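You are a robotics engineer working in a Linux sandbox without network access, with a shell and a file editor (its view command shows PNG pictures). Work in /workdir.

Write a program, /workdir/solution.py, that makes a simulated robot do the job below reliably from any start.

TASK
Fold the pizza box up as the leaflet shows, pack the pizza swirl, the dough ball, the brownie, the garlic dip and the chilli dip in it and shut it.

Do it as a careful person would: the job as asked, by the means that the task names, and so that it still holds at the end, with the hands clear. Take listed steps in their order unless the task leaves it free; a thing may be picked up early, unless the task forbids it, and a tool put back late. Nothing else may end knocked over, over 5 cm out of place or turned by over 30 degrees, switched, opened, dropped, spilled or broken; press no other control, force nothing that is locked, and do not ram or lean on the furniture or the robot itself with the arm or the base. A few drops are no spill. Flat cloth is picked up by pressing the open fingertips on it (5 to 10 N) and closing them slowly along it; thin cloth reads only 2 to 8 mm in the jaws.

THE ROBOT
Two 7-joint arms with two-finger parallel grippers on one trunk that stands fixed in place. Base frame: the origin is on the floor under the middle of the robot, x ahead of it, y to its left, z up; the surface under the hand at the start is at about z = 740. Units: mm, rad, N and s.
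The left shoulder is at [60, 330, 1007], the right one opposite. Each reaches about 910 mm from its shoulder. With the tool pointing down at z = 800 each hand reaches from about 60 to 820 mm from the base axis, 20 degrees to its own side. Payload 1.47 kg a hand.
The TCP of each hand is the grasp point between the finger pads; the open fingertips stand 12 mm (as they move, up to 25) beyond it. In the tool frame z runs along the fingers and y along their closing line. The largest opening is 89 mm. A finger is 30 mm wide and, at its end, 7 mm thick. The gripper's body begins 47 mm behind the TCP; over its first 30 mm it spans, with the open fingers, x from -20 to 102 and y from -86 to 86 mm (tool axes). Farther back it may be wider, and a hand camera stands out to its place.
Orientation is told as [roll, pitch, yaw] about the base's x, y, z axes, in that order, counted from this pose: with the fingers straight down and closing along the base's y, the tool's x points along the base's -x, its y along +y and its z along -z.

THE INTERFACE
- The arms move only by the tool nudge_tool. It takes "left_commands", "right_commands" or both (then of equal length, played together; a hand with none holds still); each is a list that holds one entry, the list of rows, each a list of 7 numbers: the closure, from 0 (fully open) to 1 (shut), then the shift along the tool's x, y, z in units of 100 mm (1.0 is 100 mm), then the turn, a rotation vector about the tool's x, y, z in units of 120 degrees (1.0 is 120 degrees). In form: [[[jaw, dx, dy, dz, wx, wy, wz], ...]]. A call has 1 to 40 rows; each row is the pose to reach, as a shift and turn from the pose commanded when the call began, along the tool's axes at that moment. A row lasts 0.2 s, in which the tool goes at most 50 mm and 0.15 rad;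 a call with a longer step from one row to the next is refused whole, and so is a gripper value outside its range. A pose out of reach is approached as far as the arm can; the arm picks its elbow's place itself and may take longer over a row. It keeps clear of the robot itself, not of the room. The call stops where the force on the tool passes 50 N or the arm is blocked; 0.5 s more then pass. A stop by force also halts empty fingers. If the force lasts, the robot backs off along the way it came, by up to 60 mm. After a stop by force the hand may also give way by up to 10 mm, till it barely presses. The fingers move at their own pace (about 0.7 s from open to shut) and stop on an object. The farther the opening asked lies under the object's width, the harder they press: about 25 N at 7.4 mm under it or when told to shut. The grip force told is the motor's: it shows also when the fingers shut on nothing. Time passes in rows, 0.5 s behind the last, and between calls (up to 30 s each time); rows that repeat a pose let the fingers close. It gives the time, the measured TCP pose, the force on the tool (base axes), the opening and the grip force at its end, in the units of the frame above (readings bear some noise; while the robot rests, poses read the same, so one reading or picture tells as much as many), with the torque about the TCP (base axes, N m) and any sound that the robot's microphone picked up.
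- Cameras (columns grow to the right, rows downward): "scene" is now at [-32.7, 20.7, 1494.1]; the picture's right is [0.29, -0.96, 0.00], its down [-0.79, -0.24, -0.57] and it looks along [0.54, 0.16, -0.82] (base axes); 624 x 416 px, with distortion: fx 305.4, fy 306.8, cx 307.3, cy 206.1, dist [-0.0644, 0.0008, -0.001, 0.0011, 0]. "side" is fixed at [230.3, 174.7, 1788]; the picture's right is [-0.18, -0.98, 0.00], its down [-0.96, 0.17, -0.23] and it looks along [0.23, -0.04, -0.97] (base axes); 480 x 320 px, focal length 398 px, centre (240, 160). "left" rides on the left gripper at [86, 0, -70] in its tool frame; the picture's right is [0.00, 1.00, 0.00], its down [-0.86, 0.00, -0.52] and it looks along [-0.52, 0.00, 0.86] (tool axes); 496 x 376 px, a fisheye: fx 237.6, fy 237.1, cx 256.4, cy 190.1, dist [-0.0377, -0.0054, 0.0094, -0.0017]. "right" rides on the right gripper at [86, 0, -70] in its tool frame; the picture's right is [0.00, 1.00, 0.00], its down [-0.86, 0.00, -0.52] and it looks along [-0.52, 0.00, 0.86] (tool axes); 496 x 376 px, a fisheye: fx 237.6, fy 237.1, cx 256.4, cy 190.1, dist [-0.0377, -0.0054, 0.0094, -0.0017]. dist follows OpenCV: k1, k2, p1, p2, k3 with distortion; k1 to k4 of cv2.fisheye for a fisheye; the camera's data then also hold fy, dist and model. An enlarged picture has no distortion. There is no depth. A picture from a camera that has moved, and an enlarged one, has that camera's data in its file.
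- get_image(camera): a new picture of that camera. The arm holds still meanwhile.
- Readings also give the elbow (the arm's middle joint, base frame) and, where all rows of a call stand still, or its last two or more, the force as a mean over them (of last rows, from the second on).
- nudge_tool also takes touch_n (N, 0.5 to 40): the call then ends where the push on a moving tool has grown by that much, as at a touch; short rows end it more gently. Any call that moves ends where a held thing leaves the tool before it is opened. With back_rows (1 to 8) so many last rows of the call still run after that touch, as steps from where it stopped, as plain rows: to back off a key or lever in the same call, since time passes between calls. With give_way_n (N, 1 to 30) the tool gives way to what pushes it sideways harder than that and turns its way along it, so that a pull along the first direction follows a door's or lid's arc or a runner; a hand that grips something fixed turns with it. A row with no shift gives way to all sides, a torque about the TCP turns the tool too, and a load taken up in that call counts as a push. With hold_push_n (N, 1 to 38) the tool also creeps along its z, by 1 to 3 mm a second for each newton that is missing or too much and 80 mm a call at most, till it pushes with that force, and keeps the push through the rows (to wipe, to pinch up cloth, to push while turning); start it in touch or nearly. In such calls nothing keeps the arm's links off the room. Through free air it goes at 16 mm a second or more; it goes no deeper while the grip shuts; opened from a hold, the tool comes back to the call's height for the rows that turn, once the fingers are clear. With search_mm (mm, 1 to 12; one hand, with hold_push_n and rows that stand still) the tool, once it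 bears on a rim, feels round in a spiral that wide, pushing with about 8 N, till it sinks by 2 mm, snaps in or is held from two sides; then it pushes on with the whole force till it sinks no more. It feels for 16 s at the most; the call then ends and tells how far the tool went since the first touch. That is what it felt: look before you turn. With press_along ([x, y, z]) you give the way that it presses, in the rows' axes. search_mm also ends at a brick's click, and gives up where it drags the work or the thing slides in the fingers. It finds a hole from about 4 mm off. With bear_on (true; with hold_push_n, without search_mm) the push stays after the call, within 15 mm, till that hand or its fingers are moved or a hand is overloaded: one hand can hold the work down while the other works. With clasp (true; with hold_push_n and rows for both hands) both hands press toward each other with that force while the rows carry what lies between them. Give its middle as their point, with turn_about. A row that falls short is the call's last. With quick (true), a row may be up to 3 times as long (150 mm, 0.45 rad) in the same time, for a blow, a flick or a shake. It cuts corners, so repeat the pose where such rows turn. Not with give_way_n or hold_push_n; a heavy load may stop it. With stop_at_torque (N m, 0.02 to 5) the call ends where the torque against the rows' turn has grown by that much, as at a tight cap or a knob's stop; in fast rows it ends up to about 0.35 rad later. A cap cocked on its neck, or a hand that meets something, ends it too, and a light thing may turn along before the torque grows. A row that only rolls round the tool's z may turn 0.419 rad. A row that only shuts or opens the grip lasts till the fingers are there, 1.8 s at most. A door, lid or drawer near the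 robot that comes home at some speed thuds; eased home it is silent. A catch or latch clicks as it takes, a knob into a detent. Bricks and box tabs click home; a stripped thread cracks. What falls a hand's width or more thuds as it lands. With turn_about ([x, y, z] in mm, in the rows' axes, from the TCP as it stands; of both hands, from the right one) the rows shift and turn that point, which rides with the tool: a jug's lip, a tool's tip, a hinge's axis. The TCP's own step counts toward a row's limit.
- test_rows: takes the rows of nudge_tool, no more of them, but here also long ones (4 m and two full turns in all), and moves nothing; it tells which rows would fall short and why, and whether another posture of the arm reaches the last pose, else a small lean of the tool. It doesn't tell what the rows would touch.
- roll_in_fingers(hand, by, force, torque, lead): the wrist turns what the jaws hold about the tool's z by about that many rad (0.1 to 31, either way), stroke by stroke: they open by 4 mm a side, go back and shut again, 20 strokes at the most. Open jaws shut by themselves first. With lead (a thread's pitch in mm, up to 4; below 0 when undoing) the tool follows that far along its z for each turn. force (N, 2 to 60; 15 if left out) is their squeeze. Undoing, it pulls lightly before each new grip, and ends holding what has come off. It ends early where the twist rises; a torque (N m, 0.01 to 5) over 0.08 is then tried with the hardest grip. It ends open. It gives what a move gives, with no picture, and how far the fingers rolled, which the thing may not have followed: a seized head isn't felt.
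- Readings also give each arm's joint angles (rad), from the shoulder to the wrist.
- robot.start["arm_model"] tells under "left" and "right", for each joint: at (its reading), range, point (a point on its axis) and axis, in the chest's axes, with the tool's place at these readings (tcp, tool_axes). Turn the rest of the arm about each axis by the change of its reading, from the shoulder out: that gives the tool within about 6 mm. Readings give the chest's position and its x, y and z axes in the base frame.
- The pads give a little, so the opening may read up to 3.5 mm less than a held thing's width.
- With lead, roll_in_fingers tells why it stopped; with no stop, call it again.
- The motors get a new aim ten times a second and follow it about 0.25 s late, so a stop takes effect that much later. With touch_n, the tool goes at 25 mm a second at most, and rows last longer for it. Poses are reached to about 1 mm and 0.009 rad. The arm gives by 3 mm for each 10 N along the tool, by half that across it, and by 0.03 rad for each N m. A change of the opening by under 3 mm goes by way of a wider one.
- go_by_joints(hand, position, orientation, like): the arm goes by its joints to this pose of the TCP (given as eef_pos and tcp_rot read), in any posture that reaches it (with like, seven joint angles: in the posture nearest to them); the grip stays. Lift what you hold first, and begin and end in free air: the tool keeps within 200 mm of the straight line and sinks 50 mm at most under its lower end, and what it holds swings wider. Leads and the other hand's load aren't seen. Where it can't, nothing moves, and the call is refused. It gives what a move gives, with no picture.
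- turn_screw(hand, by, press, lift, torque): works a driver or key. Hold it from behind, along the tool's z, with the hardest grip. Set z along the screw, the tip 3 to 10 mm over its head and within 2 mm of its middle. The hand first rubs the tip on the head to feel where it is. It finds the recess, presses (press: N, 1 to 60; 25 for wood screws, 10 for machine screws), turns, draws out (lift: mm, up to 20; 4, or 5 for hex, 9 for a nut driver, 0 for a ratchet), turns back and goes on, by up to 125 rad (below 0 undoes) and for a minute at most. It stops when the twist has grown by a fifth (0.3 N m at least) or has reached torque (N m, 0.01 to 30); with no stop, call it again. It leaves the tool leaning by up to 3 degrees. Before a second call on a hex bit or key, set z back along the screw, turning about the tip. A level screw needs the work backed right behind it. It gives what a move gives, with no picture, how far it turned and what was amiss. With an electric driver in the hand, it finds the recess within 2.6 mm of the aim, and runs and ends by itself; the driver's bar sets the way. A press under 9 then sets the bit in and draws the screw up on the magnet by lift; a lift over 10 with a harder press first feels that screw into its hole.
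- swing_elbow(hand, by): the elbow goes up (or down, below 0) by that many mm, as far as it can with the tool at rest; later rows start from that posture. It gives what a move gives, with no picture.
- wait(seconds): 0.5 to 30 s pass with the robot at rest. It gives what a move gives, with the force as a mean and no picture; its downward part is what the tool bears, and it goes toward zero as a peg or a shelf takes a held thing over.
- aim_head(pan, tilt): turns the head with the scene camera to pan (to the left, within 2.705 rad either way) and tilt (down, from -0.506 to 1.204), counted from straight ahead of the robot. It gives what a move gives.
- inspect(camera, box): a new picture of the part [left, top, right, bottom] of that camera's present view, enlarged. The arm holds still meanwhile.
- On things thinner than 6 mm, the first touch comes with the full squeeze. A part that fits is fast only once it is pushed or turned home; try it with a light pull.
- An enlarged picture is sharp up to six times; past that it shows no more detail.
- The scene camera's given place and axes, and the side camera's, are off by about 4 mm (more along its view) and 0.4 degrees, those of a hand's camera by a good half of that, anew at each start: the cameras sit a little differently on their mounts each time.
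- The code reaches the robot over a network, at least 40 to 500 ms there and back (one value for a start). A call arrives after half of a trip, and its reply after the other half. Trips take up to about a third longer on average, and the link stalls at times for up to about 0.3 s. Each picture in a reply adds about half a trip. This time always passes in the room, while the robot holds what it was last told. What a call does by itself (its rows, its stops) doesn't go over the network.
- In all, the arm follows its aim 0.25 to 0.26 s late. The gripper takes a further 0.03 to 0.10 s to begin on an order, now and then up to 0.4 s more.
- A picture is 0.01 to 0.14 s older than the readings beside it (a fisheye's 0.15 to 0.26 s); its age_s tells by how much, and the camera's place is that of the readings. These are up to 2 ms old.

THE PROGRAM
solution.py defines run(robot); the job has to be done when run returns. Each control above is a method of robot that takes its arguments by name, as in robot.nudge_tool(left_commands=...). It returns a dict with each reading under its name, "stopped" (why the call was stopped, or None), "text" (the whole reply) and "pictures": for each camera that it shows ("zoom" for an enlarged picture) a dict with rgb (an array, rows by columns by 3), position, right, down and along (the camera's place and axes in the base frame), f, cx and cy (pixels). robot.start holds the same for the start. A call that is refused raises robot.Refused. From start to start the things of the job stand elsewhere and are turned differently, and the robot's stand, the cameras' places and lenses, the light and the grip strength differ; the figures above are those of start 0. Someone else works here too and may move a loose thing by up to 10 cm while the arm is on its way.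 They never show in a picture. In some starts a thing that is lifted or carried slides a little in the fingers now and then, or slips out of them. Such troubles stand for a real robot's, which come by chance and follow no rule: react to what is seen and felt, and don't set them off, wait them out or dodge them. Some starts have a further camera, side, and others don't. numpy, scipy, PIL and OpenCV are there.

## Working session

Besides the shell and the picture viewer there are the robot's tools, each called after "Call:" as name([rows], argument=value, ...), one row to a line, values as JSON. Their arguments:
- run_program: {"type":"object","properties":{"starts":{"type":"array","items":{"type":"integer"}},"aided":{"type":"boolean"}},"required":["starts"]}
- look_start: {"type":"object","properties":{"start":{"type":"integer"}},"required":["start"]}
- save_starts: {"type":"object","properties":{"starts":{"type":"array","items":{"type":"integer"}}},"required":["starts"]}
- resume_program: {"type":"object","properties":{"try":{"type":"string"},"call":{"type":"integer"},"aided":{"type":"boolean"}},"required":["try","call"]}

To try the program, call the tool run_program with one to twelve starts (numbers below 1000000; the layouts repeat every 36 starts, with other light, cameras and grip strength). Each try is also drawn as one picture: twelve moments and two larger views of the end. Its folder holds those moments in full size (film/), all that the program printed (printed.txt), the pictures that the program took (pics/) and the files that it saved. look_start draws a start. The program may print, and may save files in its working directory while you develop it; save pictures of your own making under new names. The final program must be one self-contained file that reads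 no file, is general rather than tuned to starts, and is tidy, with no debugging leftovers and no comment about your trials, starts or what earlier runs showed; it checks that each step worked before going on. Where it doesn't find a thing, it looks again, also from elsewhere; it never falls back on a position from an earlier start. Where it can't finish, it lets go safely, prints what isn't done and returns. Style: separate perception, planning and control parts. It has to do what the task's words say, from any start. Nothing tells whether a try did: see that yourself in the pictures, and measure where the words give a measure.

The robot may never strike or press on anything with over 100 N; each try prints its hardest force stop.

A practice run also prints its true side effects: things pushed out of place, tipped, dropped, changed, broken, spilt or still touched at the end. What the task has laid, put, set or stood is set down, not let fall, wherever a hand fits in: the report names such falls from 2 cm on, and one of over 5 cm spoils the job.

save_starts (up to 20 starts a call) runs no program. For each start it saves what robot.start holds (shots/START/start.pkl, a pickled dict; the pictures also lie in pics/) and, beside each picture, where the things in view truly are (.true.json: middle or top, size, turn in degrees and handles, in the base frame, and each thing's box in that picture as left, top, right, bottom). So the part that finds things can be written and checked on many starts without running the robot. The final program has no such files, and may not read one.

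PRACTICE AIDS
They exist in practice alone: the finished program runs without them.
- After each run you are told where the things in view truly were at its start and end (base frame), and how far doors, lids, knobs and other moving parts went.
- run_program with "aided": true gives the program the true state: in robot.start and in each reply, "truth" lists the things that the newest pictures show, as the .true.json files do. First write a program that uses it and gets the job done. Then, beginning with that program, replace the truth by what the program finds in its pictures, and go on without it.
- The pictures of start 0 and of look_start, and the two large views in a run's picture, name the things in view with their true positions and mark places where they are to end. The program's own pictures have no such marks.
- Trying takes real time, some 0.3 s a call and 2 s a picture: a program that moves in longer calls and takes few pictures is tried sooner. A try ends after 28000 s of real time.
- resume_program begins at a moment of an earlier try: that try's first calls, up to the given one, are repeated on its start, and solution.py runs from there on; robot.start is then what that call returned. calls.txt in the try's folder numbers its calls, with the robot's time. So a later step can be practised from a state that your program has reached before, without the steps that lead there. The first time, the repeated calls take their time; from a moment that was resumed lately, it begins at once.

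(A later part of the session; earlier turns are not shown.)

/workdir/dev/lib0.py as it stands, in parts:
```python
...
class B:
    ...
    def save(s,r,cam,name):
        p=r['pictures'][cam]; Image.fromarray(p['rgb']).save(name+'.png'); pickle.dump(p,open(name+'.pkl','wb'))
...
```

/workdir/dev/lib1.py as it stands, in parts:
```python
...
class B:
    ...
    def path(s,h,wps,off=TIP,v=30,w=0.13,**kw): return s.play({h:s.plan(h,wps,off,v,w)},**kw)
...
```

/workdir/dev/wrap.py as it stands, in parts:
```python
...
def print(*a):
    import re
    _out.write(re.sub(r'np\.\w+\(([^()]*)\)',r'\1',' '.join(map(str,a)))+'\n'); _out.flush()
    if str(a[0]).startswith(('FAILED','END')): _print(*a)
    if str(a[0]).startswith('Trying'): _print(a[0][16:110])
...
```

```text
truly, at the end (base frame, mm): pizza box middle [397.0, 127.0, 778.0], turned 179.0 degrees; pizza swirl middle [550.0, 451.0, 761.0], turned -101.0 degrees; pizza box inside top [397.0, 125.0, 778.0], turned 179.0 degrees; dough ball middle [456.0, 468.0, 764.0], turned -61.0 degrees; brownie middle [363.0, 486.0, 760.0], turned -93.0 degrees; garlic dip middle [489.0, 383.0, 762.0], turned 79.0 degrees; chilli dip middle [395.0, 401.0, 762.0], turned 99.0 degrees; pizza box right back ear middle [332.0, 31.0, 767.0], turned to 88.7 degrees (shut 90.0, open 0.0); pizza box lid flap middle [389.0, -218.0, 769.0], turned to 21.3 degrees (shut 90.0, open 0.0); pizza box left back ear middle [457.0, 29.0, 767.0], turned to 89.0 degrees (shut 90.0, open 0.0); pizza box lid middle [392.0, -107.0, 751.0], turned to 3.0 degrees (shut 90.0, open 0.0); pizza box back wall middle [394.0, 11.0, 742.0], turned to 23.9 degrees (shut 90.0, open 0.0); pizza box right side middle [305.0, 119.0, 802.0], turned to 89.8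 degrees (shut 90.0, open 0.0); pizza box right lid wing middle [284.0, -108.0, 752.0], turned to 1.4 degrees (shut 90.0, open 0.0); pizza box left side middle [488.0, 115.0, 802.0], turned to 89.9 degrees (shut 90.0, open 0.0); pizza box left lid wing middle [500.0, -113.0, 752.0], turned to 1.4 degrees (shut 90.0, open 0.0)
truly, parts that move: pizza box left side turns from 90 (shut) to 0 (open) degrees: -0 at the start, -0 to 158 on the way, 89.9 at the end; pizza box back wall turns from 90 (shut) to 0 (open) degrees: 0 at the start, -0.3 to 23.9 on the way, 23.9 at the end; pizza box left back ear turns from 90 (shut) to 0 (open) degrees: 0 at the start, -68 to 155.6 on the way, 89 at the end; pizza box front wall turns from 90 (shut) to 0 (open) degrees: 0.1 at the start, -0.1 to 90.5 on the way, 89.5 at the end; pizza box left front ear turns from 90 (shut) to 0 (open) degrees: 0.1 at the start, -68.1 to 159 on the way, 89.6 at the end; pizza box right side turns from 90 (shut) to 0 (open) degrees: 0 at the start, 0 to 155.3 on the way, 89.8 at the end; pizza box wall top turns from 90 (shut) to 0 (open) degrees: -0 at the start, -0 to 94.4 on the way, 91.7 at the end; pizza box right back ear turns from 90 (shut) to 0 (open) degrees: 0 at the start, -59.5 to 152.7 on the way, 88.7 at the end
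Trying again to fold up the far wing: stopped in row 6 (left hand): the force on the tool passed its limit at 50 N (the readings are from after the stop); the commanded pose is now the measured one
Trying again to fold up the far wing: the box is not where it can be seen
Trying again to fold up the far wing: the box is not where it can be seen
Trying again to fold up the far wing: the box is not where it can be seen
Could not fold up the far wing: the box is not where it can be seen
Not done: fold up the far wing; fold up the flap; fold up the near wing; pack the pizza swirl; pack the dough ball; pack the brownie; pack the garlic dip; pack the chilli dip; shut the lid; put the cloth back

start 122: the program ran to its end; ended at 868 s after 468 calls; force stops 0; side effects: none; picture: runs/087_start122/film.png
truly, at the start (base frame, mm): pizza box middle [464.0, 190.0, 741.0], turned 154.0 degrees; pizza swirl middle [348.0, 494.0, 761.0], turned 84.0 degrees; pizza box inside top [463.0, 188.0, 743.0], turned 154.0 degrees; dough ball middle [443.0, 483.0, 764.0], turned 124.0 degrees; brownie middle [537.0, 472.0, 760.0], turned 92.0 degrees; garlic dip middle [404.0, 566.0, 762.0], turned -96.0 degrees; chilli dip middle [499.0, 555.0, 762.0], turned -76.0 degrees; pizza box left back ear middle [517.0, 28.0, 741.0], turned to 0.0 degrees (shut 90.0, open 0.0); pizza box left lid wing middle [455.0, -78.0, 741.0], turned to 0.0 degrees (shut 90.0, open 0.0); pizza box back wall middle [410.0, 79.0, 741.0], turned to -0.0 degrees (shut 90.0, open 0.0); pizza box lid middle [360.0, -28.0, 741.0], turned to 0.0 degrees (shut 90.0, open 0.0); pizza box left side middle [570.0, 139.0, 741.0], turned to 0.0 degrees (shut 90.0, open 0.0); pizza box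 right back ear middle [304.0, 130.0, 741.0], turned to 0.0 degrees (shut 90.0, open 0.0); pizza box right lid wing middle [261.0, 15.0, 741.0], turned to 0.0 degrees (shut 90.0, open 0.0); white serving board middle [447.0, 523.0, 745.0], turned -96.0 degrees; pizza box lid flap middle [311.0, -130.0, 741.0], turned to 0.0 degrees (shut 90.0, open 0.0)
truly, at the end (base frame, mm): pizza box middle [438.0, 209.0, 741.0], turned 171.0 degrees; pizza swirl middle [466.0, 167.0, 754.0], turned 44.0 degrees; pizza box inside top [438.0, 207.0, 743.0], turned 171.0 degrees; dough ball middle [397.0, 179.0, 757.0], turned 92.0 degrees; brownie middle [445.0, 239.0, 753.0], turned 81.0 degrees; garlic dip middle [392.0, 249.0, 755.0], turned -140.0 degrees; chilli dip middle [494.0, 233.0, 755.0], turned -113.0 degrees; pizza box wall top middle [453.0, 301.0, 794.0], turned to 91.9 degrees (shut 90.0, open 0.0); pizza box front wall middle [453.0, 304.0, 768.0], turned to 89.5 degrees (shut 90.0, open 0.0); pizza box inner wall middle [452.0, 297.0, 768.0], turned to 87.4 degrees (shut 90.0, open 0.0); pizza box lid flap middle [451.0, 293.0, 766.0], turned to 85.6 degrees (shut 90.0, open 0.0); pizza box left front ear middle [514.0, 291.0, 768.0], turned to 89.6 degrees (shut 90.0, open 0.0); pizza box right front ear middle [391.0, 311.0, 768.0], turned to 89.6 degrees (shut 90.0, open 0.0); pizza box back wall middle [423.0, 112.0, 768.0], turned to 87.8 degrees (shut 90.0, open 0.0); pizza box left back ear middle [485.0, 106.0, 768.0], turned to 89.5 degrees (shut 90.0, open 0.0); pizza box right back ear middle [362.0, 126.0, 768.0], turned to 89.5 degrees (shut 90.0, open 0.0)
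truly, parts that move: pizza box left back ear turns from 90 (shut) to 0 (open) degrees: 0 at the start, -67.5 to 155.3 on the way, 89.5 at the end; pizza box left lid wing turns from 90 (shut) to 0 (open) degrees: 0 at the start, 0 to 164.9 on the way, 96.1 at the end; pizza box back wall turns from 90 (shut) to 0 (open) degrees: -0 at the start, -0.1 to 90.5 on the way, 87.8 at the end; pizza box lid turns from 90 (shut) to 0 (open) degrees: 0 at the start, -0.2 to 94.2 on the way, 94.2 at the end; pizza box left side turns from 90 (shut) to 0 (open) degrees: 0 at the start, 0 to 157.7 on the way, 90.1 at the end; pizza box right back ear turns from 90 (shut) to 0 (open) degrees: 0 at the start, -56.4 to 154.8 on the way, 89.5 at the end; pizza box right lid wing turns from 90 (shut) to 0 (open) degrees: 0 at the start, 0 to 163.4 on the way, 95.4 at the end; pizza box lid flap turns from 90 (shut) to 0 (open) degrees: 0 at the start, 0 to 102.9 on the way, 85.6 at the end
The box is folded, packed and shut.

start 123: the program ran to its end; ended at 882 s after 469 calls; force stops 0; side effects: none; picture: runs/087_start123/film.png
truly, at the start (base frame, mm): pizza box middle [418.0, 288.0, 741.0], turned -168.0 degrees; pizza swirl middle [375.0, 543.0, 761.0], turned 92.0 degrees; pizza box inside top [419.0, 286.0, 743.0], turned -168.0 degrees; dough ball middle [470.0, 546.0, 764.0], turned 132.0 degrees; brownie middle [565.0, 548.0, 760.0], turned 100.0 degrees; garlic dip middle [420.0, 622.0, 762.0], turned -88.0 degrees; chilli dip middle [516.0, 625.0, 762.0], turned -68.0 degrees; pizza box inner wall middle [380.0, 466.0, 741.0], turned to -0.0 degrees (shut 90.0, open 0.0); pizza box wall top middle [386.0, 437.0, 741.0], turned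 to -0.0 degrees (shut 90.0, open 0.0); pizza box front wall middle [393.0, 408.0, 741.0], turned to -0.0 degrees (shut 90.0, open 0.0); pizza box right front ear middle [277.0, 383.0, 741.0], turned to -0.0 degrees (shut 90.0, open 0.0); pizza box lid middle [468.0, 52.0, 741.0], turned to 0.0 degrees (shut 90.0, open 0.0); pizza box lid flap middle [492.0, -59.0, 741.0], turned to 0.0 degrees (shut 90.0, open 0.0); pizza box right lid wing middle [364.0, 26.0, 741.0], turned to 0.0 degrees (shut 90.0, open 0.0); white serving board middle [469.0, 586.0, 745.0], turned -88.0 degrees; pizza box left front ear middle [508.0, 432.0, 741.0], turned to -0.0 degrees (shut 90.0, open 0.0)
truly, at the end (base frame, mm): pizza box middle [420.0, 257.0, 741.0], turned 172.0 degrees; pizza swirl middle [449.0, 218.0, 754.0], turned 50.0 degrees; pizza box inside top [420.0, 256.0, 743.0], turned 172.0 degrees; dough ball middle [382.0, 228.0, 757.0], turned 95.0 degrees; brownie middle [428.0, 290.0, 753.0], turned 82.0 degrees; chilli dip middle [479.0, 284.0, 755.0], turned -30.0 degrees; pizza box wall top middle [433.0, 350.0, 795.0], turned to 84.1 degrees (shut 90.0, open 0.0); pizza box front wall middle [433.0, 353.0, 768.0], turned to 89.5 degrees (shut 90.0, open 0.0); pizza box inner wall middle [433.0, 346.0, 769.0], turned to 95.3 degrees (shut 90.0, open 0.0); pizza box lid flap middle [432.0, 342.0, 767.0], turned to 85.7 degrees (shut 90.0, open 0.0); pizza box right front ear middle [371.0, 358.0, 768.0], turned to 89.6 degrees (shut 90.0, open 0.0); pizza box left front ear middle [495.0, 341.0, 768.0], turned to 89.6 degrees (shut 90.0, open 0.0); pizza box back wall middle [407.0, 161.0, 768.0], turned to 87.8 degrees (shut 90.0, open 0.0); pizza box right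 back ear middle [345.0, 173.0, 768.0], turned to 89.7 degrees (shut 90.0, open 0.0); pizza box left back ear middle [469.0, 156.0, 768.0], turned to 89.7 degrees (shut 90.0, open 0.0); white serving board middle [469.0, 586.0, 745.0], turned -89.0 degrees
truly, parts that move: pizza box inner wall turns from 90 (shut) to 0 (open) degrees: -0 at the start, -0 to 120.2 on the way, 95.3 at the end; pizza box wall top turns from 90 (shut) to 0 (open) degrees: -0 at the start, -0 to 84.7 on the way, 84.1 at the end; pizza box front wall turns from 90 (shut) to 0 (open) degrees: -0 at the start, -0.1 to 90.5 on the way, 89.5 at the end; pizza box right front ear turns from 90 (shut) to 0 (open) degrees: -0 at the start, -50.6 to 148.9 on the way, 89.6 at the end; pizza box lid turns from 90 (shut) to 0 (open) degrees: 0 at the start, -0.2 to 93.9 on the way, 93.9 at the end; pizza box lid flap turns from 90 (shut) to 0 (open) degrees: 0 at the start, 0 to 97.6 on the way, 85.7 at the end; pizza box right lid wing turns from 90 (shut) to 0 (open) degrees: 0 at the start, 0 to 165.1 on the way, 95.9 at the end; pizza box left front ear turns from 90 (shut) to 0 (open) degrees: -0 at the start, -68.6 to 161.4 on the way, 89.6 at the end
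The box is folded, packed and shut.

start 124: the program ran to its end; ended at 858 s after 465 calls; force stops 0; side effects: none; picture: runs/087_start124/film.png
truly, at the start (base frame, mm): pizza box middle [450.0, 133.0, 741.0], turned -165.0 degrees; pizza swirl middle [398.0, 457.0, 761.0], turned 84.0 degrees; pizza box inside top [451.0, 131.0, 743.0], turned -165.0 degrees; dough ball middle [492.0, 447.0, 764.0], turned 124.0 degrees; brownie middle [587.0, 437.0, 760.0], turned 92.0 degrees; garlic dip middle [452.0, 530.0, 762.0], turned -96.0 degrees; chilli dip middle [548.0, 520.0, 762.0], turned -76.0 degrees; pizza box inner wall middle [404.0, 310.0, 741.0], turned to -0.0 degrees (shut 90.0, open 0.0); pizza box back wall middle [481.0, 14.0, 741.0], turned to -0.0 degrees (shut 90.0, open 0.0); pizza box wall top middle [412.0, 281.0, 741.0], turned to -0.0 degrees (shut 90.0, open 0.0); pizza box left back ear middle [595.0, 44.0, 741.0], turned to 0.0 degrees (shut 90.0, open 0.0); pizza box lid middle [511.0, -101.0, 741.0], turned to 0.0 degrees (shut 90.0, open 0.0); pizza box right front ear middle [305.0, 222.0, 741.0], turned to -0.0 degrees (shut 90.0, open 0.0); white serving board middle [496.0, 487.0, 745.0], turned -96.0 degrees; pizza box front wall middle [419.0, 252.0, 741.0], turned to -0.0 degrees (shut 90.0, open 0.0); pizza box left lid wing middle [616.0, -77.0, 741.0], turned to 0.0 degrees (shut 90.0, open 0.0)
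truly, at the end (base frame, mm): pizza box middle [494.0, 166.0, 741.0], turned 172.0 degrees; pizza swirl middle [519.0, 126.0, 754.0], turned 55.0 degrees; pizza box inside top [494.0, 165.0, 743.0], turned 172.0 degrees; dough ball middle [454.0, 137.0, 757.0], turned 72.0 degrees; brownie middle [503.0, 196.0, 753.0], turned 82.0 degrees; garlic dip middle [448.0, 206.0, 755.0], turned -61.0 degrees; chilli dip middle [550.0, 192.0, 755.0], turned -115.0 degrees; pizza box wall top middle [507.0, 259.0, 795.0], turned to 84.3 degrees (shut 90.0, open 0.0); pizza box front wall middle [508.0, 262.0, 768.0], turned to 89.5 degrees (shut 90.0, open 0.0); pizza box inner wall middle [507.0, 255.0, 769.0], turned to 95.0 degrees (shut 90.0, open 0.0); pizza box lid flap middle [506.0, 251.0, 767.0], turned to 85.8 degrees (shut 90.0, open 0.0); pizza box left front ear middle [569.0, 250.0, 768.0], turned to 89.6 degrees (shut 90.0, open 0.0); pizza box right front ear middle [446.0, 268.0, 768.0], turned to 89.6 degrees (shut 90.0, open 0.0); pizza box back wall middle [480.0, 70.0, 768.0], turned to 87.8 degrees (shut 90.0, open 0.0); pizza box left back ear middle [543.0, 65.0, 768.0], turned to 89.7 degrees (shut 90.0, open 0.0); pizza box right back ear middle [419.0, 83.0, 768.0], turned to 89.7 degrees (shut 90.0, open 0.0)
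truly, parts that move: pizza box inner wall turns from 90 (shut) to 0 (open) degrees: -0 at the start, -0 to 118.5 on the way, 95 at the end; pizza box back wall turns from 90 (shut) to 0 (open) degrees: -0 at the start, -0.1 to 90.5 on the way, 87.8 at the end; pizza box wall top turns from 90 (shut) to 0 (open) degrees: -0 at the start, -0 to 84.8 on the way, 84.3 at the end; pizza box left back ear turns from 90 (shut) to 0 (open) degrees: 0 at the start, -67.9 to 152.1 on the way, 89.7 at the end; pizza box lid turns from 90 (shut) to 0 (open) degrees: 0 at the start, 0 to 93.9 on the way, 93.9 at the end; pizza box right front ear turns from 90 (shut) to 0 (open) degrees: -0 at the start, -55.2 to 149.5 on the way, 89.6 at the end; pizza box front wall turns from 90 (shut) to 0 (open) degrees: -0 at the start, -0.1 to 90.5 on the way, 89.5 at the end; pizza box left lid wing turns from 90 (shut) to 0 (open) degrees: 0 at the start, 0 to 163.6 on the way, 95.1 at the end
Trying again to pack the dough ball: the dough ball is not between the fingers
The box is folded, packed and shut.

start 125: the program ran to its end; ended at 766 s after 467 calls; force stops 0; side effects: none; picture: runs/087_start125/film.png
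truly, at the start (base frame, mm): pizza box middle [371.0, 189.0, 741.0], turned -165.0 degrees; pizza swirl middle [504.0, 594.0, 761.0], turned -76.0 degrees; pizza box inside top [371.0, 188.0, 743.0], turned -165.0 degrees; dough ball middle [412.0, 571.0, 764.0], turned -36.0 degrees; brownie middle [320.0, 548.0, 760.0], turned -68.0 degrees; garlic dip middle [478.0, 507.0, 762.0], turned 104.0 degrees; chilli dip middle [384.0, 484.0, 762.0], turned 124.0 degrees; pizza box inner wall middle [323.0, 366.0, 741.0], turned to -0.0 degrees (shut 90.0, open 0.0); pizza box wall top middle [331.0, 337.0, 741.0], turned to -0.0 degrees (shut 90.0, open 0.0); pizza box front wall middle [339.0, 308.0, 741.0], turned to -0.0 degrees (shut 90.0, open 0.0); pizza box left front ear middle [453.0, 338.0, 741.0], turned to -0.0 degrees (shut 90.0, open 0.0); pizza box back wall middle [403.0, 70.0, 741.0], turned to -0.0 degrees (shut 90.0, open 0.0); pizza box left back ear middle [517.0, 102.0, 741.0], turned to 0.0 degrees (shut 90.0, open 0.0); pizza box right front ear middle [225.0, 277.0, 741.0], turned to -0.0 degrees (shut 90.0, open 0.0); pizza box lid middle [434.0, -44.0, 741.0], turned to 0.0 degrees (shut 90.0, open 0.0); pizza box left lid wing middle [539.0, -19.0, 741.0], turned to 0.0 degrees (shut 90.0, open 0.0)
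truly, at the end (base frame, mm): pizza box middle [458.0, 218.0, 741.0], turned 169.0 degrees; pizza swirl middle [483.0, 175.0, 754.0], turned -30.0 degrees; pizza box inside top [457.0, 216.0, 743.0], turned 169.0 degrees; dough ball middle [416.0, 190.0, 757.0], turned -2.0 degrees; brownie middle [468.0, 247.0, 753.0], turned -101.0 degrees; garlic dip middle [413.0, 261.0, 755.0], turned 70.0 degrees; chilli dip middle [515.0, 238.0, 755.0], turned 88.0 degrees; pizza box wall top middle [476.0, 309.0, 795.0], turned to 84.0 degrees (shut 90.0, open 0.0); pizza box front wall middle [477.0, 313.0, 768.0], turned to 89.5 degrees (shut 90.0, open 0.0); pizza box inner wall middle [475.0, 306.0, 769.0], turned to 95.2 degrees (shut 90.0, open 0.0); pizza box lid flap middle [475.0, 301.0, 766.0], turned to 85.5 degrees (shut 90.0, open 0.0); pizza box left front ear middle [537.0, 297.0, 768.0], turned to 89.6 degrees (shut 90.0, open 0.0); pizza box right front ear middle [415.0, 322.0, 768.0], turned to 89.6 degrees (shut 90.0, open 0.0); pizza box back wall middle [438.0, 122.0, 768.0], turned to 87.8 degrees (shut 90.0, open 0.0); pizza box left back ear middle [500.0, 114.0, 768.0], turned to 89.7 degrees (shut 90.0, open 0.0); pizza box right back ear middle [378.0, 138.0, 768.0], turned to 89.7 degrees (shut 90.0, open 0.0)
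truly, parts that move: pizza box inner wall turns from 90 (shut) to 0 (open) degrees: -0 at the start, -0 to 122.1 on the way, 95.2 at the end; pizza box wall top turns from 90 (shut) to 0 (open) degrees: -0 at the start, -0 to 85.1 on the way, 84 at the end; pizza box front wall turns from 90 (shut) to 0 (open) degrees: -0 at the start, -0.1 to 90.5 on the way, 89.5 at the end; pizza box left front ear turns from 90 (shut) to 0 (open) degrees: -0 at the start, -65.5 to 156.1 on the way, 89.6 at the end; pizza box back wall turns from 90 (shut) to 0 (open) degrees: -0 at the start, -0.2 to 90.5 on the way, 87.8 at the end; pizza box left back ear turns from 90 (shut) to 0 (open) degrees: 0 at the start, -65.4 to 152.3 on the way, 89.7 at the end; pizza box right front ear turns from 90 (shut) to 0 (open) degrees: -0 at the start, -58.4 to 151 on the way, 89.6 at the end; pizza box lid turns from 90 (shut) to 0 (open) degrees: 0 at the start, -0.2 to 94.3 on the way, 94.3 at the end
The box is folded, packed and shut.

start 127: the program ran to its end; ended at 1102 s after 688 calls; force stops 0; side effects: none; picture: runs/087_start127/film.png
truly, at the start (base frame, mm): pizza box middle [617.0, 192.0, 741.0], turned 179.0 degrees; pizza swirl middle [450.0, 495.0, 761.0], turned 93.0 degrees; pizza box inside top [617.0, 190.0, 743.0], turned 179.0 degrees; dough ball middle [545.0, 499.0, 764.0], turned 133.0 degrees; brownie middle [640.0, 504.0, 760.0], turned 101.0 degrees; garlic dip middle [493.0, 575.0, 762.0], turned -87.0 degrees; chilli dip middle [589.0, 579.0, 762.0], turned -67.0 degrees; pizza box right back ear middle [498.0, 70.0, 741.0], turned to 0.0 degrees (shut 90.0, open 0.0); pizza box right lid wing middle [507.0, -52.0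, 741.0], turned to 0.0 degrees (shut 90.0, open 0.0); pizza box right side middle [499.0, 193.0, 741.0], turned to 0.0 degrees (shut 90.0, open 0.0); pizza box back wall middle [616.0, 68.0, 741.0], turned to -0.0 degrees (shut 90.0, open 0.0); pizza box lid middle [615.0, -50.0, 741.0], turned to 0.0 degrees (shut 90.0, open 0.0); pizza box right front ear middle [501.0, 315.0, 741.0], turned to -0.0 degrees (shut 90.0, open 0.0); pizza box lid flap middle [614.0, -163.0, 741.0], turned to 0.0 degrees (shut 90.0, open 0.0); pizza box left back ear middle [734.0, 68.0, 741.0], turned to 0.0 degrees (shut 90.0, open 0.0); pizza box left lid wing middle [723.0, -54.0, 741.0], turned to 0.0 degrees (shut 90.0, open 0.0)
truly, at the end (base frame, mm): pizza box middle [419.0, 212.0, 741.0], turned 173.0 degrees; pizza swirl middle [446.0, 170.0, 754.0], turned 62.0 degrees; pizza box inside top [419.0, 210.0, 743.0], turned 173.0 degrees; dough ball middle [380.0, 180.0, 757.0], turned 120.0 degrees; brownie middle [426.0, 242.0, 753.0], turned 83.0 degrees; garlic dip middle [374.0, 251.0, 755.0], turned -54.0 degrees; chilli dip middle [475.0, 239.0, 755.0], turned -30.0 degrees; pizza box wall top middle [431.0, 304.0, 794.0], turned to 92.1 degrees (shut 90.0, open 0.0); pizza box right front ear middle [369.0, 312.0, 768.0], turned to 89.6 degrees (shut 90.0, open 0.0); pizza box front wall middle [431.0, 308.0, 768.0], turned to 89.5 degrees (shut 90.0, open 0.0); pizza box inner wall middle [430.0, 300.0, 768.0], turned to 87.2 degrees (shut 90.0, open 0.0); pizza box lid flap middle [430.0, 296.0, 766.0], turned to 85.5 degrees (shut 90.0, open 0.0); pizza box back wall middle [406.0, 115.0, 768.0], turned to 87.8 degrees (shut 90.0, open 0.0); pizza box left front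 ear middle [493.0, 296.0, 768.0], turned to 89.6 degrees (shut 90.0, open 0.0); pizza box right back ear middle [345.0, 127.0, 768.0], turned to 89.5 degrees (shut 90.0, open 0.0); pizza box left back ear middle [468.0, 111.0, 768.0], turned to 89.5 degrees (shut 90.0, open 0.0)
truly, parts that move: pizza box right back ear turns from 90 (shut) to 0 (open) degrees: 0 at the start, -56.6 to 159.3 on the way, 89.5 at the end; pizza box right lid wing turns from 90 (shut) to 0 (open) degrees: 0 at the start, -0.1 to 164.2 on the way, 95.2 at the end; pizza box right side turns from 90 (shut) to 0 (open) degrees: 0 at the start, 0 to 154.3 on the way, 90.1 at the end; pizza box back wall turns from 90 (shut) to 0 (open) degrees: -0 at the start, -0.1 to 90.5 on the way, 87.8 at the end; pizza box lid turns from 90 (shut) to 0 (open) degrees: 0 at the start, -0.2 to 94.3 on the way, 94.3 at the end; pizza box right front ear turns from 90 (shut) to 0 (open) degrees: -0 at the start, -56.6 to 150.4 on the way, 89.6 at the end; pizza box lid flap turns from 90 (shut) to 0 (open) degrees: 0 at the start, 0 to 98.7 on the way, 85.5 at the end; pizza box left back ear turns from 90 (shut) to 0 (open) degrees: 0 at the start, -67.8 to 154.6 on the way, 89.5 at the end
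Trying again to fold up the front wall: the inner wall's edge is not on the pad
Trying again to pack the dough ball: the fingers came down on the dough ball
Trying again to put the cloth back: the cloth is not to be seen
Trying again to put the cloth back: the cloth is not to be seen
Trying again to put the cloth back: the cloth is not to be seen
Trying again to put the cloth back: the cloth is not to be seen
Could not put the cloth back: the cloth is not to be seen
Not done: put the cloth back

start 129: the program ran to its end; ended at 973 s after 570 calls; force stops 0; side effects: none; picture: runs/087_start129/film.png
truly, at the start (base frame, mm): pizza box middle [412.0, 179.0, 741.0], turned -157.0 degrees; pizza swirl middle [344.0, 471.0, 761.0], turned 104.0 degrees; pizza box inside top [413.0, 177.0, 743.0], turned -157.0 degrees; dough ball middle [436.0, 495.0, 764.0], turned 144.0 degrees; brownie middle [528.0, 518.0, 760.0], turned 112.0 degrees; garlic dip middle [370.0, 558.0, 762.0], turned -76.0 degrees; chilli dip middle [463.0, 582.0, 762.0], turned -56.0 degrees; pizza box back wall middle [459.0, 65.0, 742.0], turned to 0.0 degrees (shut 90.0, open 0.0); pizza box lid middle [505.0, -44.0, 742.0], turned to 0.5 degrees (shut 90.0, open 0.0); pizza box right back ear middle [350.0, 21.0, 741.0], turned to 0.0 degrees (shut 90.0, open 0.0); pizza box right lid wing middle [406.0, -88.0, 742.0], turned to -0.0 degrees (shut 90.0, open 0.0); pizza box left back ear middle [568.0, 111.0, 741.0], turned to 0.0 degrees (shut 90.0, open 0.0); pizza box left lid wing middle [606.0, -6.0, 742.0], turned to -0.0 degrees (shut 90.0, open 0.0); pizza box right side middle [303.0, 134.0, 741.0], turned to 0.0 degrees (shut 90.0, open 0.0);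 pizza box lid flap middle [548.0, -149.0, 743.0], turned to 0.0 degrees (shut 90.0, open 0.0); pizza box inner wall middle [342.0, 348.0, 742.0], turned to -0.0 degrees (shut 90.0, open 0.0)
truly, at the end (base frame, mm): pizza box middle [492.0, 258.0, 741.0], turned 172.0 degrees; pizza swirl middle [518.0, 217.0, 754.0], turned 71.0 degrees; pizza box inside top [492.0, 257.0, 743.0], turned 172.0 degrees; dough ball middle [455.0, 229.0, 757.0], turned 113.0 degrees; brownie middle [500.0, 289.0, 753.0], turned 83.0 degrees; garlic dip middle [447.0, 298.0, 755.0], turned -119.0 degrees; chilli dip middle [548.0, 282.0, 755.0], turned -95.0 degrees; pizza box wall top middle [505.0, 351.0, 795.0], turned to 83.1 degrees (shut 90.0, open 0.0); pizza box right front ear middle [443.0, 359.0, 768.0], turned to 89.6 degrees (shut 90.0, open 0.0); pizza box front wall middle [505.0, 354.0, 768.0], turned to 89.6 degrees (shut 90.0, open 0.0); pizza box inner wall middle [504.0, 348.0, 769.0], turned to 97.0 degrees (shut 90.0, open 0.0); pizza box lid flap middle [504.0, 343.0, 767.0], turned to 84.8 degrees (shut 90.0, open 0.0); pizza box left front ear middle [567.0, 342.0, 768.0], turned to 89.6 degrees (shut 90.0, open 0.0); pizza box lid middle [491.0, 251.0, 792.0], turned to 93.9 degrees (shut 90.0, open 0.0); pizza box right lid wing middle [407.0, 266.0, 771.0], turned to 95.6 degrees (shut 90.0, open 0.0); pizza box right side middle [401.0, 271.0, 768.0], turned to 89.6 degrees (shut 90.0, open 0.0)
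truly, parts that move: pizza box back wall turns from 90 (shut) to 0 (open) degrees: 0 at the start, -0.1 to 90.5 on the way, 87.7 at the end; pizza box lid turns from 90 (shut) to 0 (open) degrees: 0.5 at the start, -0.1 to 93.9 on the way, 93.9 at the end; pizza box right back ear turns from 90 (shut) to 0 (open) degrees: 0 at the start, -59.2 to 148.1 on the way, 89.6 at the end; pizza box right lid wing turns from 90 (shut) to 0 (open) degrees: -0 at the start, -0 to 164.4 on the way, 95.6 at the end; pizza box left back ear turns from 90 (shut) to 0 (open) degrees: 0 at the start, -68.8 to 153.5 on the way, 89.7 at the end; pizza box left lid wing turns from 90 (shut) to 0 (open) degrees: -0 at the start, -0 to 162.4 on the way, 94.4 at the end; pizza box right side turns from 90 (shut) to 0 (open) degrees: 0 at the start, 0 to 154.9 on the way, 89.6 at the end; pizza box lid flap turns from 90 (shut) to 0 (open) degrees: 0 at the start, -0.3 to 95.6 on the way, 84.8 at the end
The box is folded, packed and shut.
```

```bash
cd /workdir; cp solution.py dev/solution_087.py; cp -r src dev/src_087; cat dev/sheet.py; for s in 176 171 121 127; do echo $s; ls runs/087_start$s/pics/*.png | xargs -n1 basename | tail -75 | sed 's/.png//' | tr '\n' ' '; echo; done; grep -n "BACK_WALL = " -B8 -A8 src/p2_plan.py; grep -n "def back_wall_path" -A14 src/p2_plan.py; sed -n '/^class Crease/,/^[A-Z_]* = /p' src/p2_plan.py
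```

```text
import sys,glob,os
from PIL import Image,ImageDraw
run,a,b=sys.argv[1],int(sys.argv[2]),int(sys.argv[3])
kinds=sys.argv[4].split(',') if len(sys.argv)>4 else None
fs=[f for f in sorted(glob.glob(f'runs/{run}/pics/*.png')) if a<=int(os.path.basename(f).split('_')[0])<=b and (not kinds or any(k in f for k in kinds))]
print([os.path.basename(f) for f in fs])
W,H,C=420,310,4
im=Image.new('RGB',(W*C,H*((len(fs)+C-1)//C)))
for i,f in enumerate(fs):
    p=Image.open(f).convert('RGB'); p.thumbnail((W,H)); ImageDraw.Draw(p).text((3,3),os.path.basename(f),fill='yellow'); im.paste(p,(W*(i%C),H*(i//C)))
im.save('v.png')
176
234_zoom 235_right 257_zoom 258_right 263_zoom 264_left 265_right 280_zoom 281_right 289_zoom 290_right 295_zoom 296_left 297_right 310_zoom 311_left 319_zoom 320_left 324_zoom 325_left 341_zoom 342_left 361_zoom 362_left 363_right 365_zoom 366_left 367_right 370_zoom 371_left 372_right 381_zoom 382_right 389_zoom 390_right 393_zoom 394_left 395_right 398_zoom 399_left 400_right 408_zoom 409_right 416_zoom 417_right 420_zoom 421_left 422_right 425_zoom 426_left 427_right 435_zoom 436_right 443_zoom 444_right 447_zoom 448_left 449_right 452_zoom 453_left 454_right 461_zoom 462_right 469_zoom 470_right 473_zoom 474_left 475_right 478_zoom 479_left 480_right 487_zoom 488_right 495_zoom 496_right 
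171
714_left 715_right 716_scene 730_left 731_right 732_scene 734_left 735_right 736_scene 738_left 739_right 740_scene 755_left 756_right 757_scene 759_left 760_right 761_scene 763_left 764_right 765_scene 766_zoom 767_left 768_right 782_left 783_right 784_scene 786_left 787_right 788_scene 790_left 791_right 792_scene 805_left 806_right 807_scene 809_left 810_right 811_scene 813_left 814_right 815_scene 830_left 831_right 832_scene 834_left 835_right 836_scene 838_left 839_right 840_scene 841_zoom 842_left 843_right 856_left 857_right 858_scene 860_left 861_right 862_scene 864_left 865_right 866_scene 867_zoom 868_left 869_right 880_left 881_right 882_scene 884_left 885_right 886_scene 888_left 889_right 890_scene 
121
150_right 171_zoom 172_right 177_zoom 178_left 179_right 194_zoom 195_right 204_zoom 205_right 210_zoom 211_left 212_right 227_zoom 228_left 236_zoom 237_left 240_zoom 241_left 255_zoom 256_left 276_zoom 277_left 278_right 280_zoom 281_left 282_right 286_zoom 288_left 289_right 297_zoom 298_right 305_zoom 306_right 311_zoom 312_left 313_right 319_zoom 320_left 321_right 324_zoom 325_left 326_right 335_zoom 336_left 337_right 338_scene 340_zoom 341_left 342_right 343_scene 344_zoom 345_left 346_right 347_scene 349_zoom 350_left 351_right 352_scene 353_zoom 354_left 355_right 356_scene 358_zoom 359_left 360_right 361_scene 362_zoom 363_left 364_right 365_scene 367_zoom 368_left 369_right 370_scene 
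127
566_left 567_right 568_left 570_zoom 571_left 572_right 587_zoom 588_left 589_right 604_left 605_right 606_scene 609_left 610_right 611_scene 613_left 614_right 615_scene 630_left 631_right 632_scene 634_left 635_right 636_scene 638_left 639_right 640_scene 642_zoom 643_left 644_right 654_left 655_right 656_scene 658_left 659_right 660_scene 662_left 663_right 664_scene 666_zoom 667_left 668_right 678_left 679_right 680_scene 682_left 683_right 684_scene 686_left 687_right 688_scene 690_zoom 691_left 692_right 702_left 703_right 704_scene 706_left 707_right 708_scene 710_left 711_right 712_scene 714_zoom 715_left 716_right 726_left 727_right 728_scene 730_left 731_right 732_scene 734_left 735_right 736_scene 
109-
110-
111-FAR_SIDE = Crease("far side", FLOOR_BY_RIGHT, -90, over=154, seconds=10, least=50, depth=12)
112-NEAR_SIDE = Crease("near side", FLOOR_BY_LEFT, -90, over=154, seconds=10, least=50, depth=12, hinge=(-91.5, -50))
113-INNER_WALL = Crease("inner wall", TRAY_BY_RIGHT, -180, hinge=(0, 151), length=55.7)
114-NEAR_WING = Crease("near wing", LID_BY_LEFT, -270, over=164, seconds=5, least=50, lean=13)
115-FAR_WING = Crease("far wing", LID_BY_LEFT, -270, over=164, seconds=5, least=50)
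116-FLAP = Crease("flap", LID_BY_LEFT, -180, over=100, seconds=2, least=20)
117:BACK_WALL = Crease("back wall", TRAY_BY_LEFT, -180, over=110, least=12, depth=20, length=261, lean=45, opening=75)
118-
119-EARS = {"near back ear": TRAY_BY_LEFT, "far back ear": TRAY_BY_LEFT,
120-        "far front ear": TRAY_BY_RIGHT, "near front ear": TRAY_BY_RIGHT}
121-
122-
123-def back_wall_path():
124-    """A pad goes deep under the bent flap and raises lid and back wall by it: the way under, up, and down and off."""
125-    under = [BACK_WALL.beside(*s) for s in ((30, 25, 20), (27, 5, 20), (12, 6, 30), (0, 12, 40))] + [BACK_WALL.behind(12)]
123:def back_wall_path():
124-    """A pad goes deep under the bent flap and raises lid and back wall by it: the way under, up, and down and off."""
125-    under = [BACK_WALL.beside(*s) for s in ((30, 25, 20), (27, 5, 20), (12, 6, 30), (0, 12, 40))] + [BACK_WALL.behind(12)]
126-    off = [changed(BACK_WALL.behind(22), shift=s) for s in ((0, -35, 0), (0, -55, 35))]
127-    return under, BACK_WALL.sweep(16, BACK_WALL.over), BACK_WALL.sweep(BACK_WALL.over, 22) + off
128-
129-
130-def ear_path(name):
131-    """Shut fingers sweep an ear of a standing side wall far in: the way down to it, in, and out again."""
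132-    side, end = 1 if "far" in name else -1, 1 if "front" in name else -1
133-
134-    def behind(angle, gap=0.0, height=14):
135-        along, normal = vec(-side * sin(angle), end * cos(angle), 0), vec(side * cos(angle), end * sin(angle), 0)
136-        point = vec(92 * side, 93.3 * end, height) + 35 * along + normal * (gap + 1.5 + np.abs(normal) @ (15, 11, 0))
137-        lean = 8 if name == "near front ear" else 10 * side * np.clip(angle / 90, 0, 1)
class Crease:
    """How one hand folds a panel: the card springs back by about a third, so it is bent well past its place.

    It is kept at `over` for `seconds`, and has to stay at `least`.
    """

    def __init__(self, name, hold, yaw, over=90, seconds=0, least=0, depth=10, hinge=None, length=None, lean=20, opening=40):
        panel = PANELS[name]
        self.name, self.hold, self.hand, self.yaw = name, hold, OTHER[hold.hand], yaw
        self.over, self.seconds, self.least = over, seconds, least
        self.depth, self.lean, self.opening, self.out = depth, lean, opening, panel.out
        self.hinge = panel.hinge * (1, 1, 0) if hinge is None else vec(*hinge, 0)
        self.length = length or panel.length

    def along(self, angle):
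        return self.out * cos(angle) + Z * sin(angle)

    def pad_at(self, point, lean=None):
        return pad_pose(point, self.out, self.yaw, self.lean if lean is None else lean, self.opening)

    def beside(self, gap, height, lean=None):
        return self.pad_at(self.hinge + self.out * (self.length + gap) + height * Z, lean)

    def behind(self, angle):
        """The pad behind the panel when that stands at this angle."""
        lean = max(self.lean, min(20, angle / 7))
        contact = max(angle, 90 - lean)
        edge = self.hinge + CARD / 2 * Z + self.length * self.along(angle)
        return self.pad_at(edge - self.depth * self.along(contact) + CARD / 2 * self.along(contact - 90), lean)

    def sweep(self, start, end):
        return [self.behind(a) for a in np.linspace(start, end, int(abs(end - start) / 9) + 2)]


FAR_SIDE = Crease("far side", FLOOR_BY_RIGHT, -90, over=154, seconds=10, least=50, depth=12)
```

View /workdir/runs/087_start176/film.png

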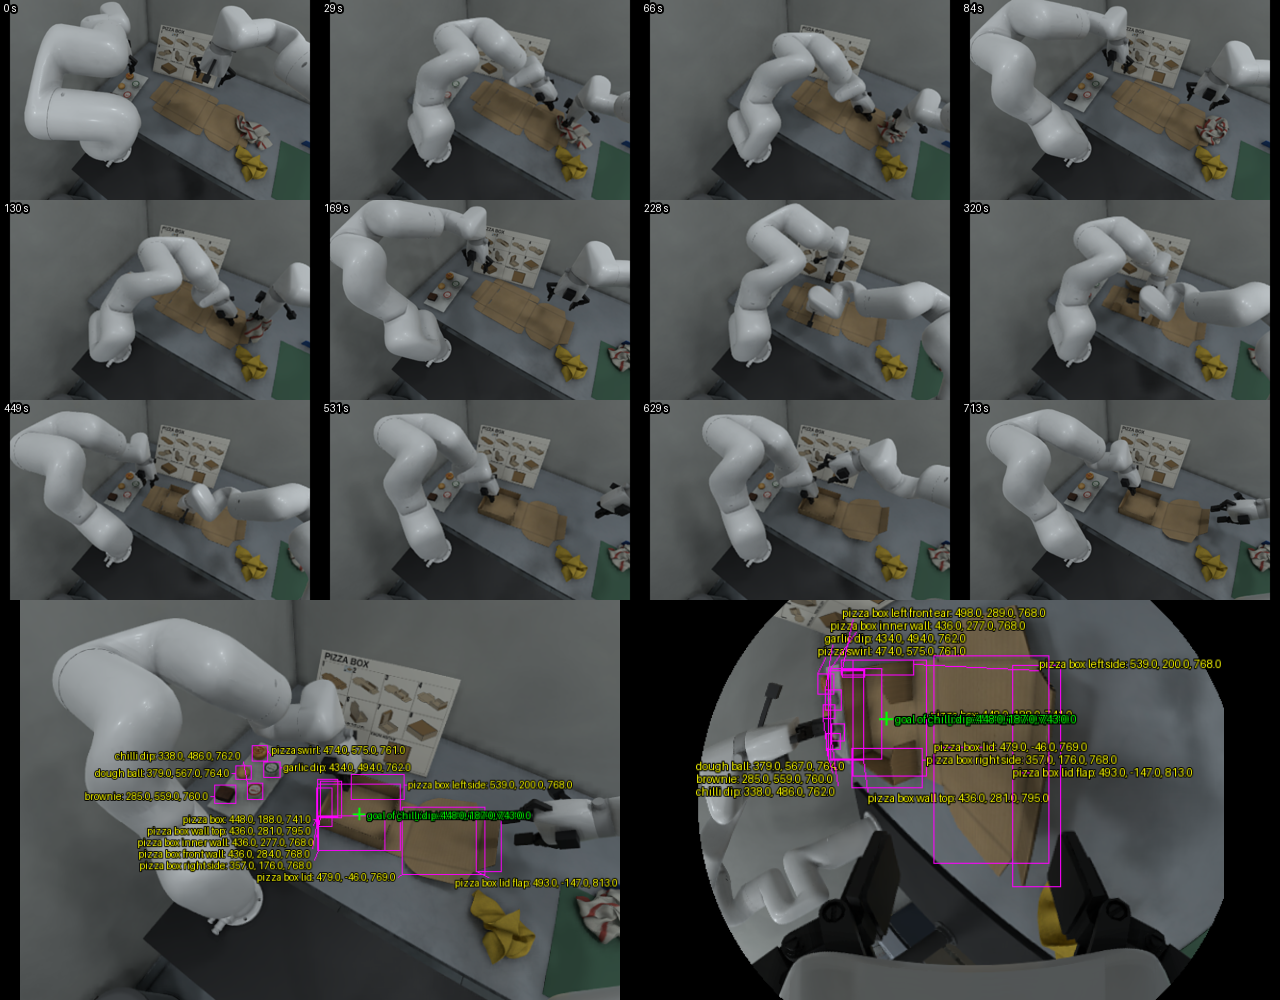

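View /workdir/runs/087_start121/film.png

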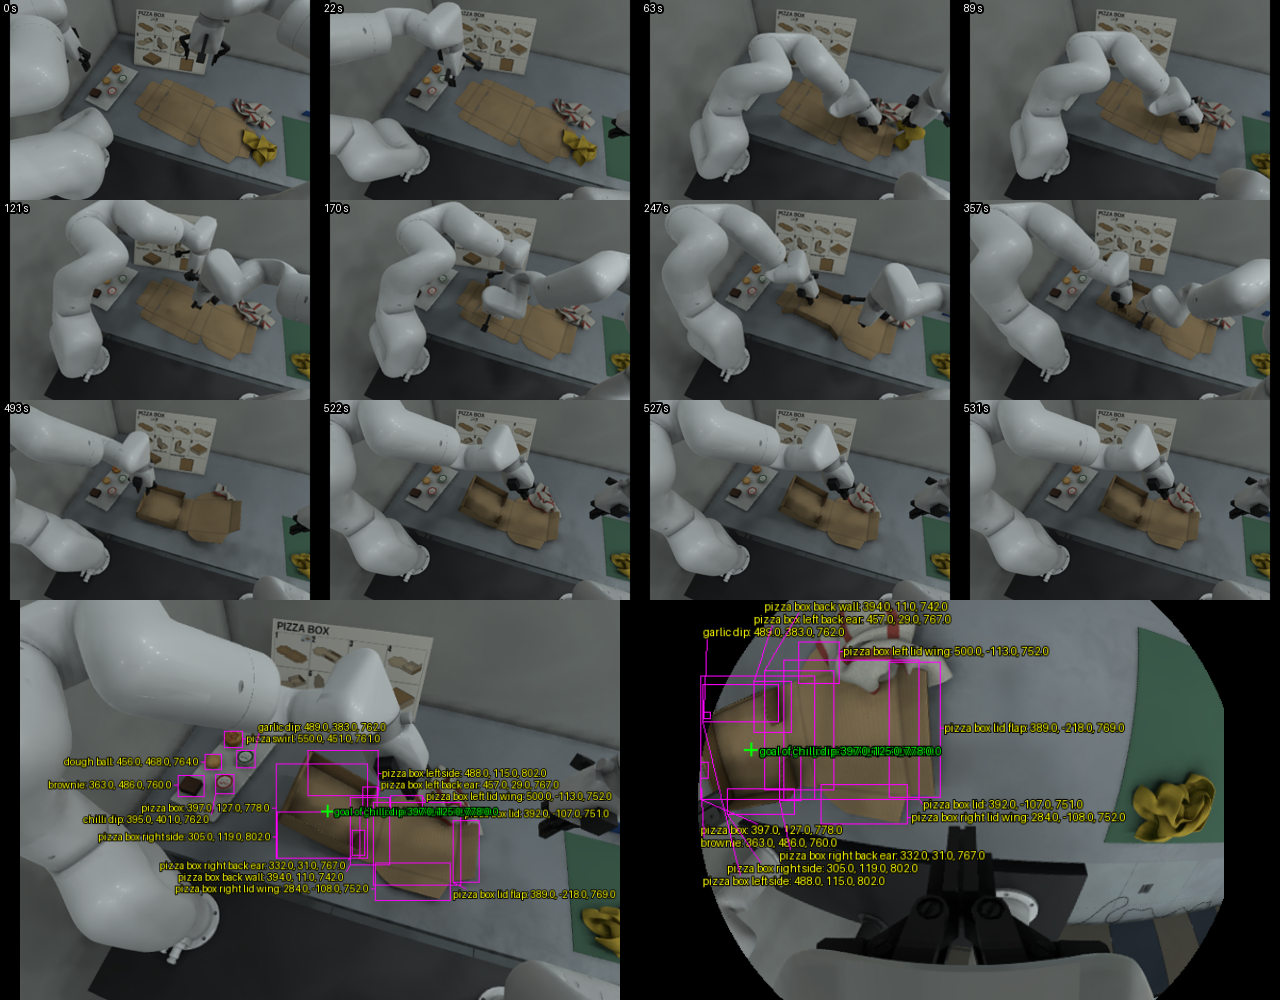

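```bash
cd /workdir; python dev/sheet.py 087_start176 361 417 zoom,right >/dev/null; cp v.png v1.png; python dev/sheet.py 087_start121 255 338 zoom,right,scene > /dev/null; cp v.png v2.png; python - <<'EOF'
import glob,os
from PIL import Image,ImageDraw
fs=[]
for R in ('087_start171','087_start127'):
    f=sorted(glob.glob(f'runs/{R}/pics/*scene.png')); print([os.path.basename(x)[:3] for x in f]); fs+=f[2::3]
W,H,C=330,260,5
im=Image.new('RGB',(W*C,H*((len(fs)+C-1)//C)))
for i,f in enumerate(fs):
    p=Image.open(f).convert('RGB').crop((294,100,624,360)); ImageDraw.Draw(p).text((3,3),f[14:17]+' '+os.path.basename(f),fill='yellow'); im.paste(p,(W*(i%C),H*(i//C)))
im.save('v3.png')
EOF
ls runs/087_start176 runs/087_start176/film; head -5 runs/087_start176/calls.txt; cat runs/087_start176/pics/382_right.json
```

```text
['000', '001', '008', '012', '016', '066', '070', '074', '118', '122', '126', '476', '633', '637', '641', '657', '661', '665', '680', '684', '688', '708', '712', '716', '732', '736', '740', '757', '761', '765', '784', '788', '792', '807', '811', '815', '832', '836', '840', '858', '862', '866', '882', '886', '890']
['000', '001', '007', '011', '015', '058', '062', '066', '436', '606', '611', '615', '632', '636', '640', '656', '660', '664', '680', '684', '688', '704', '708', '712', '728', '732', '736']
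runs/087_start176:
calls.txt
film
film.png
pics
printed.txt
solution.py

runs/087_start176/film:
00_0s.png
01_29s.png
02_66s.png
03_84s.png
04_130s.png
05_169s.png
06_228s.png
07_320s.png
08_449s.png
09_531s.png
10_629s.png
11_713s.png
1 1.3 s swing_elbow
2 1.4 s get_image
3 1.5 s get_image
4 1.6 s get_image
5 6.1 s nudge_tool
{"position": [580.5, -176.9, 932.7], "right": [0.1244, -0.93, -0.3459], "down": [-0.8207, -0.2924, 0.4909], "along": [-0.5577, 0.2228, -0.7996], "f": 237.6, "cx": 256.4, "cy": 190.1, "fy": 237.1, "dist": [-0.0377, -0.0054, 0.0094, -0.0017], "model": "fisheye", "age_s": 0.212}
```

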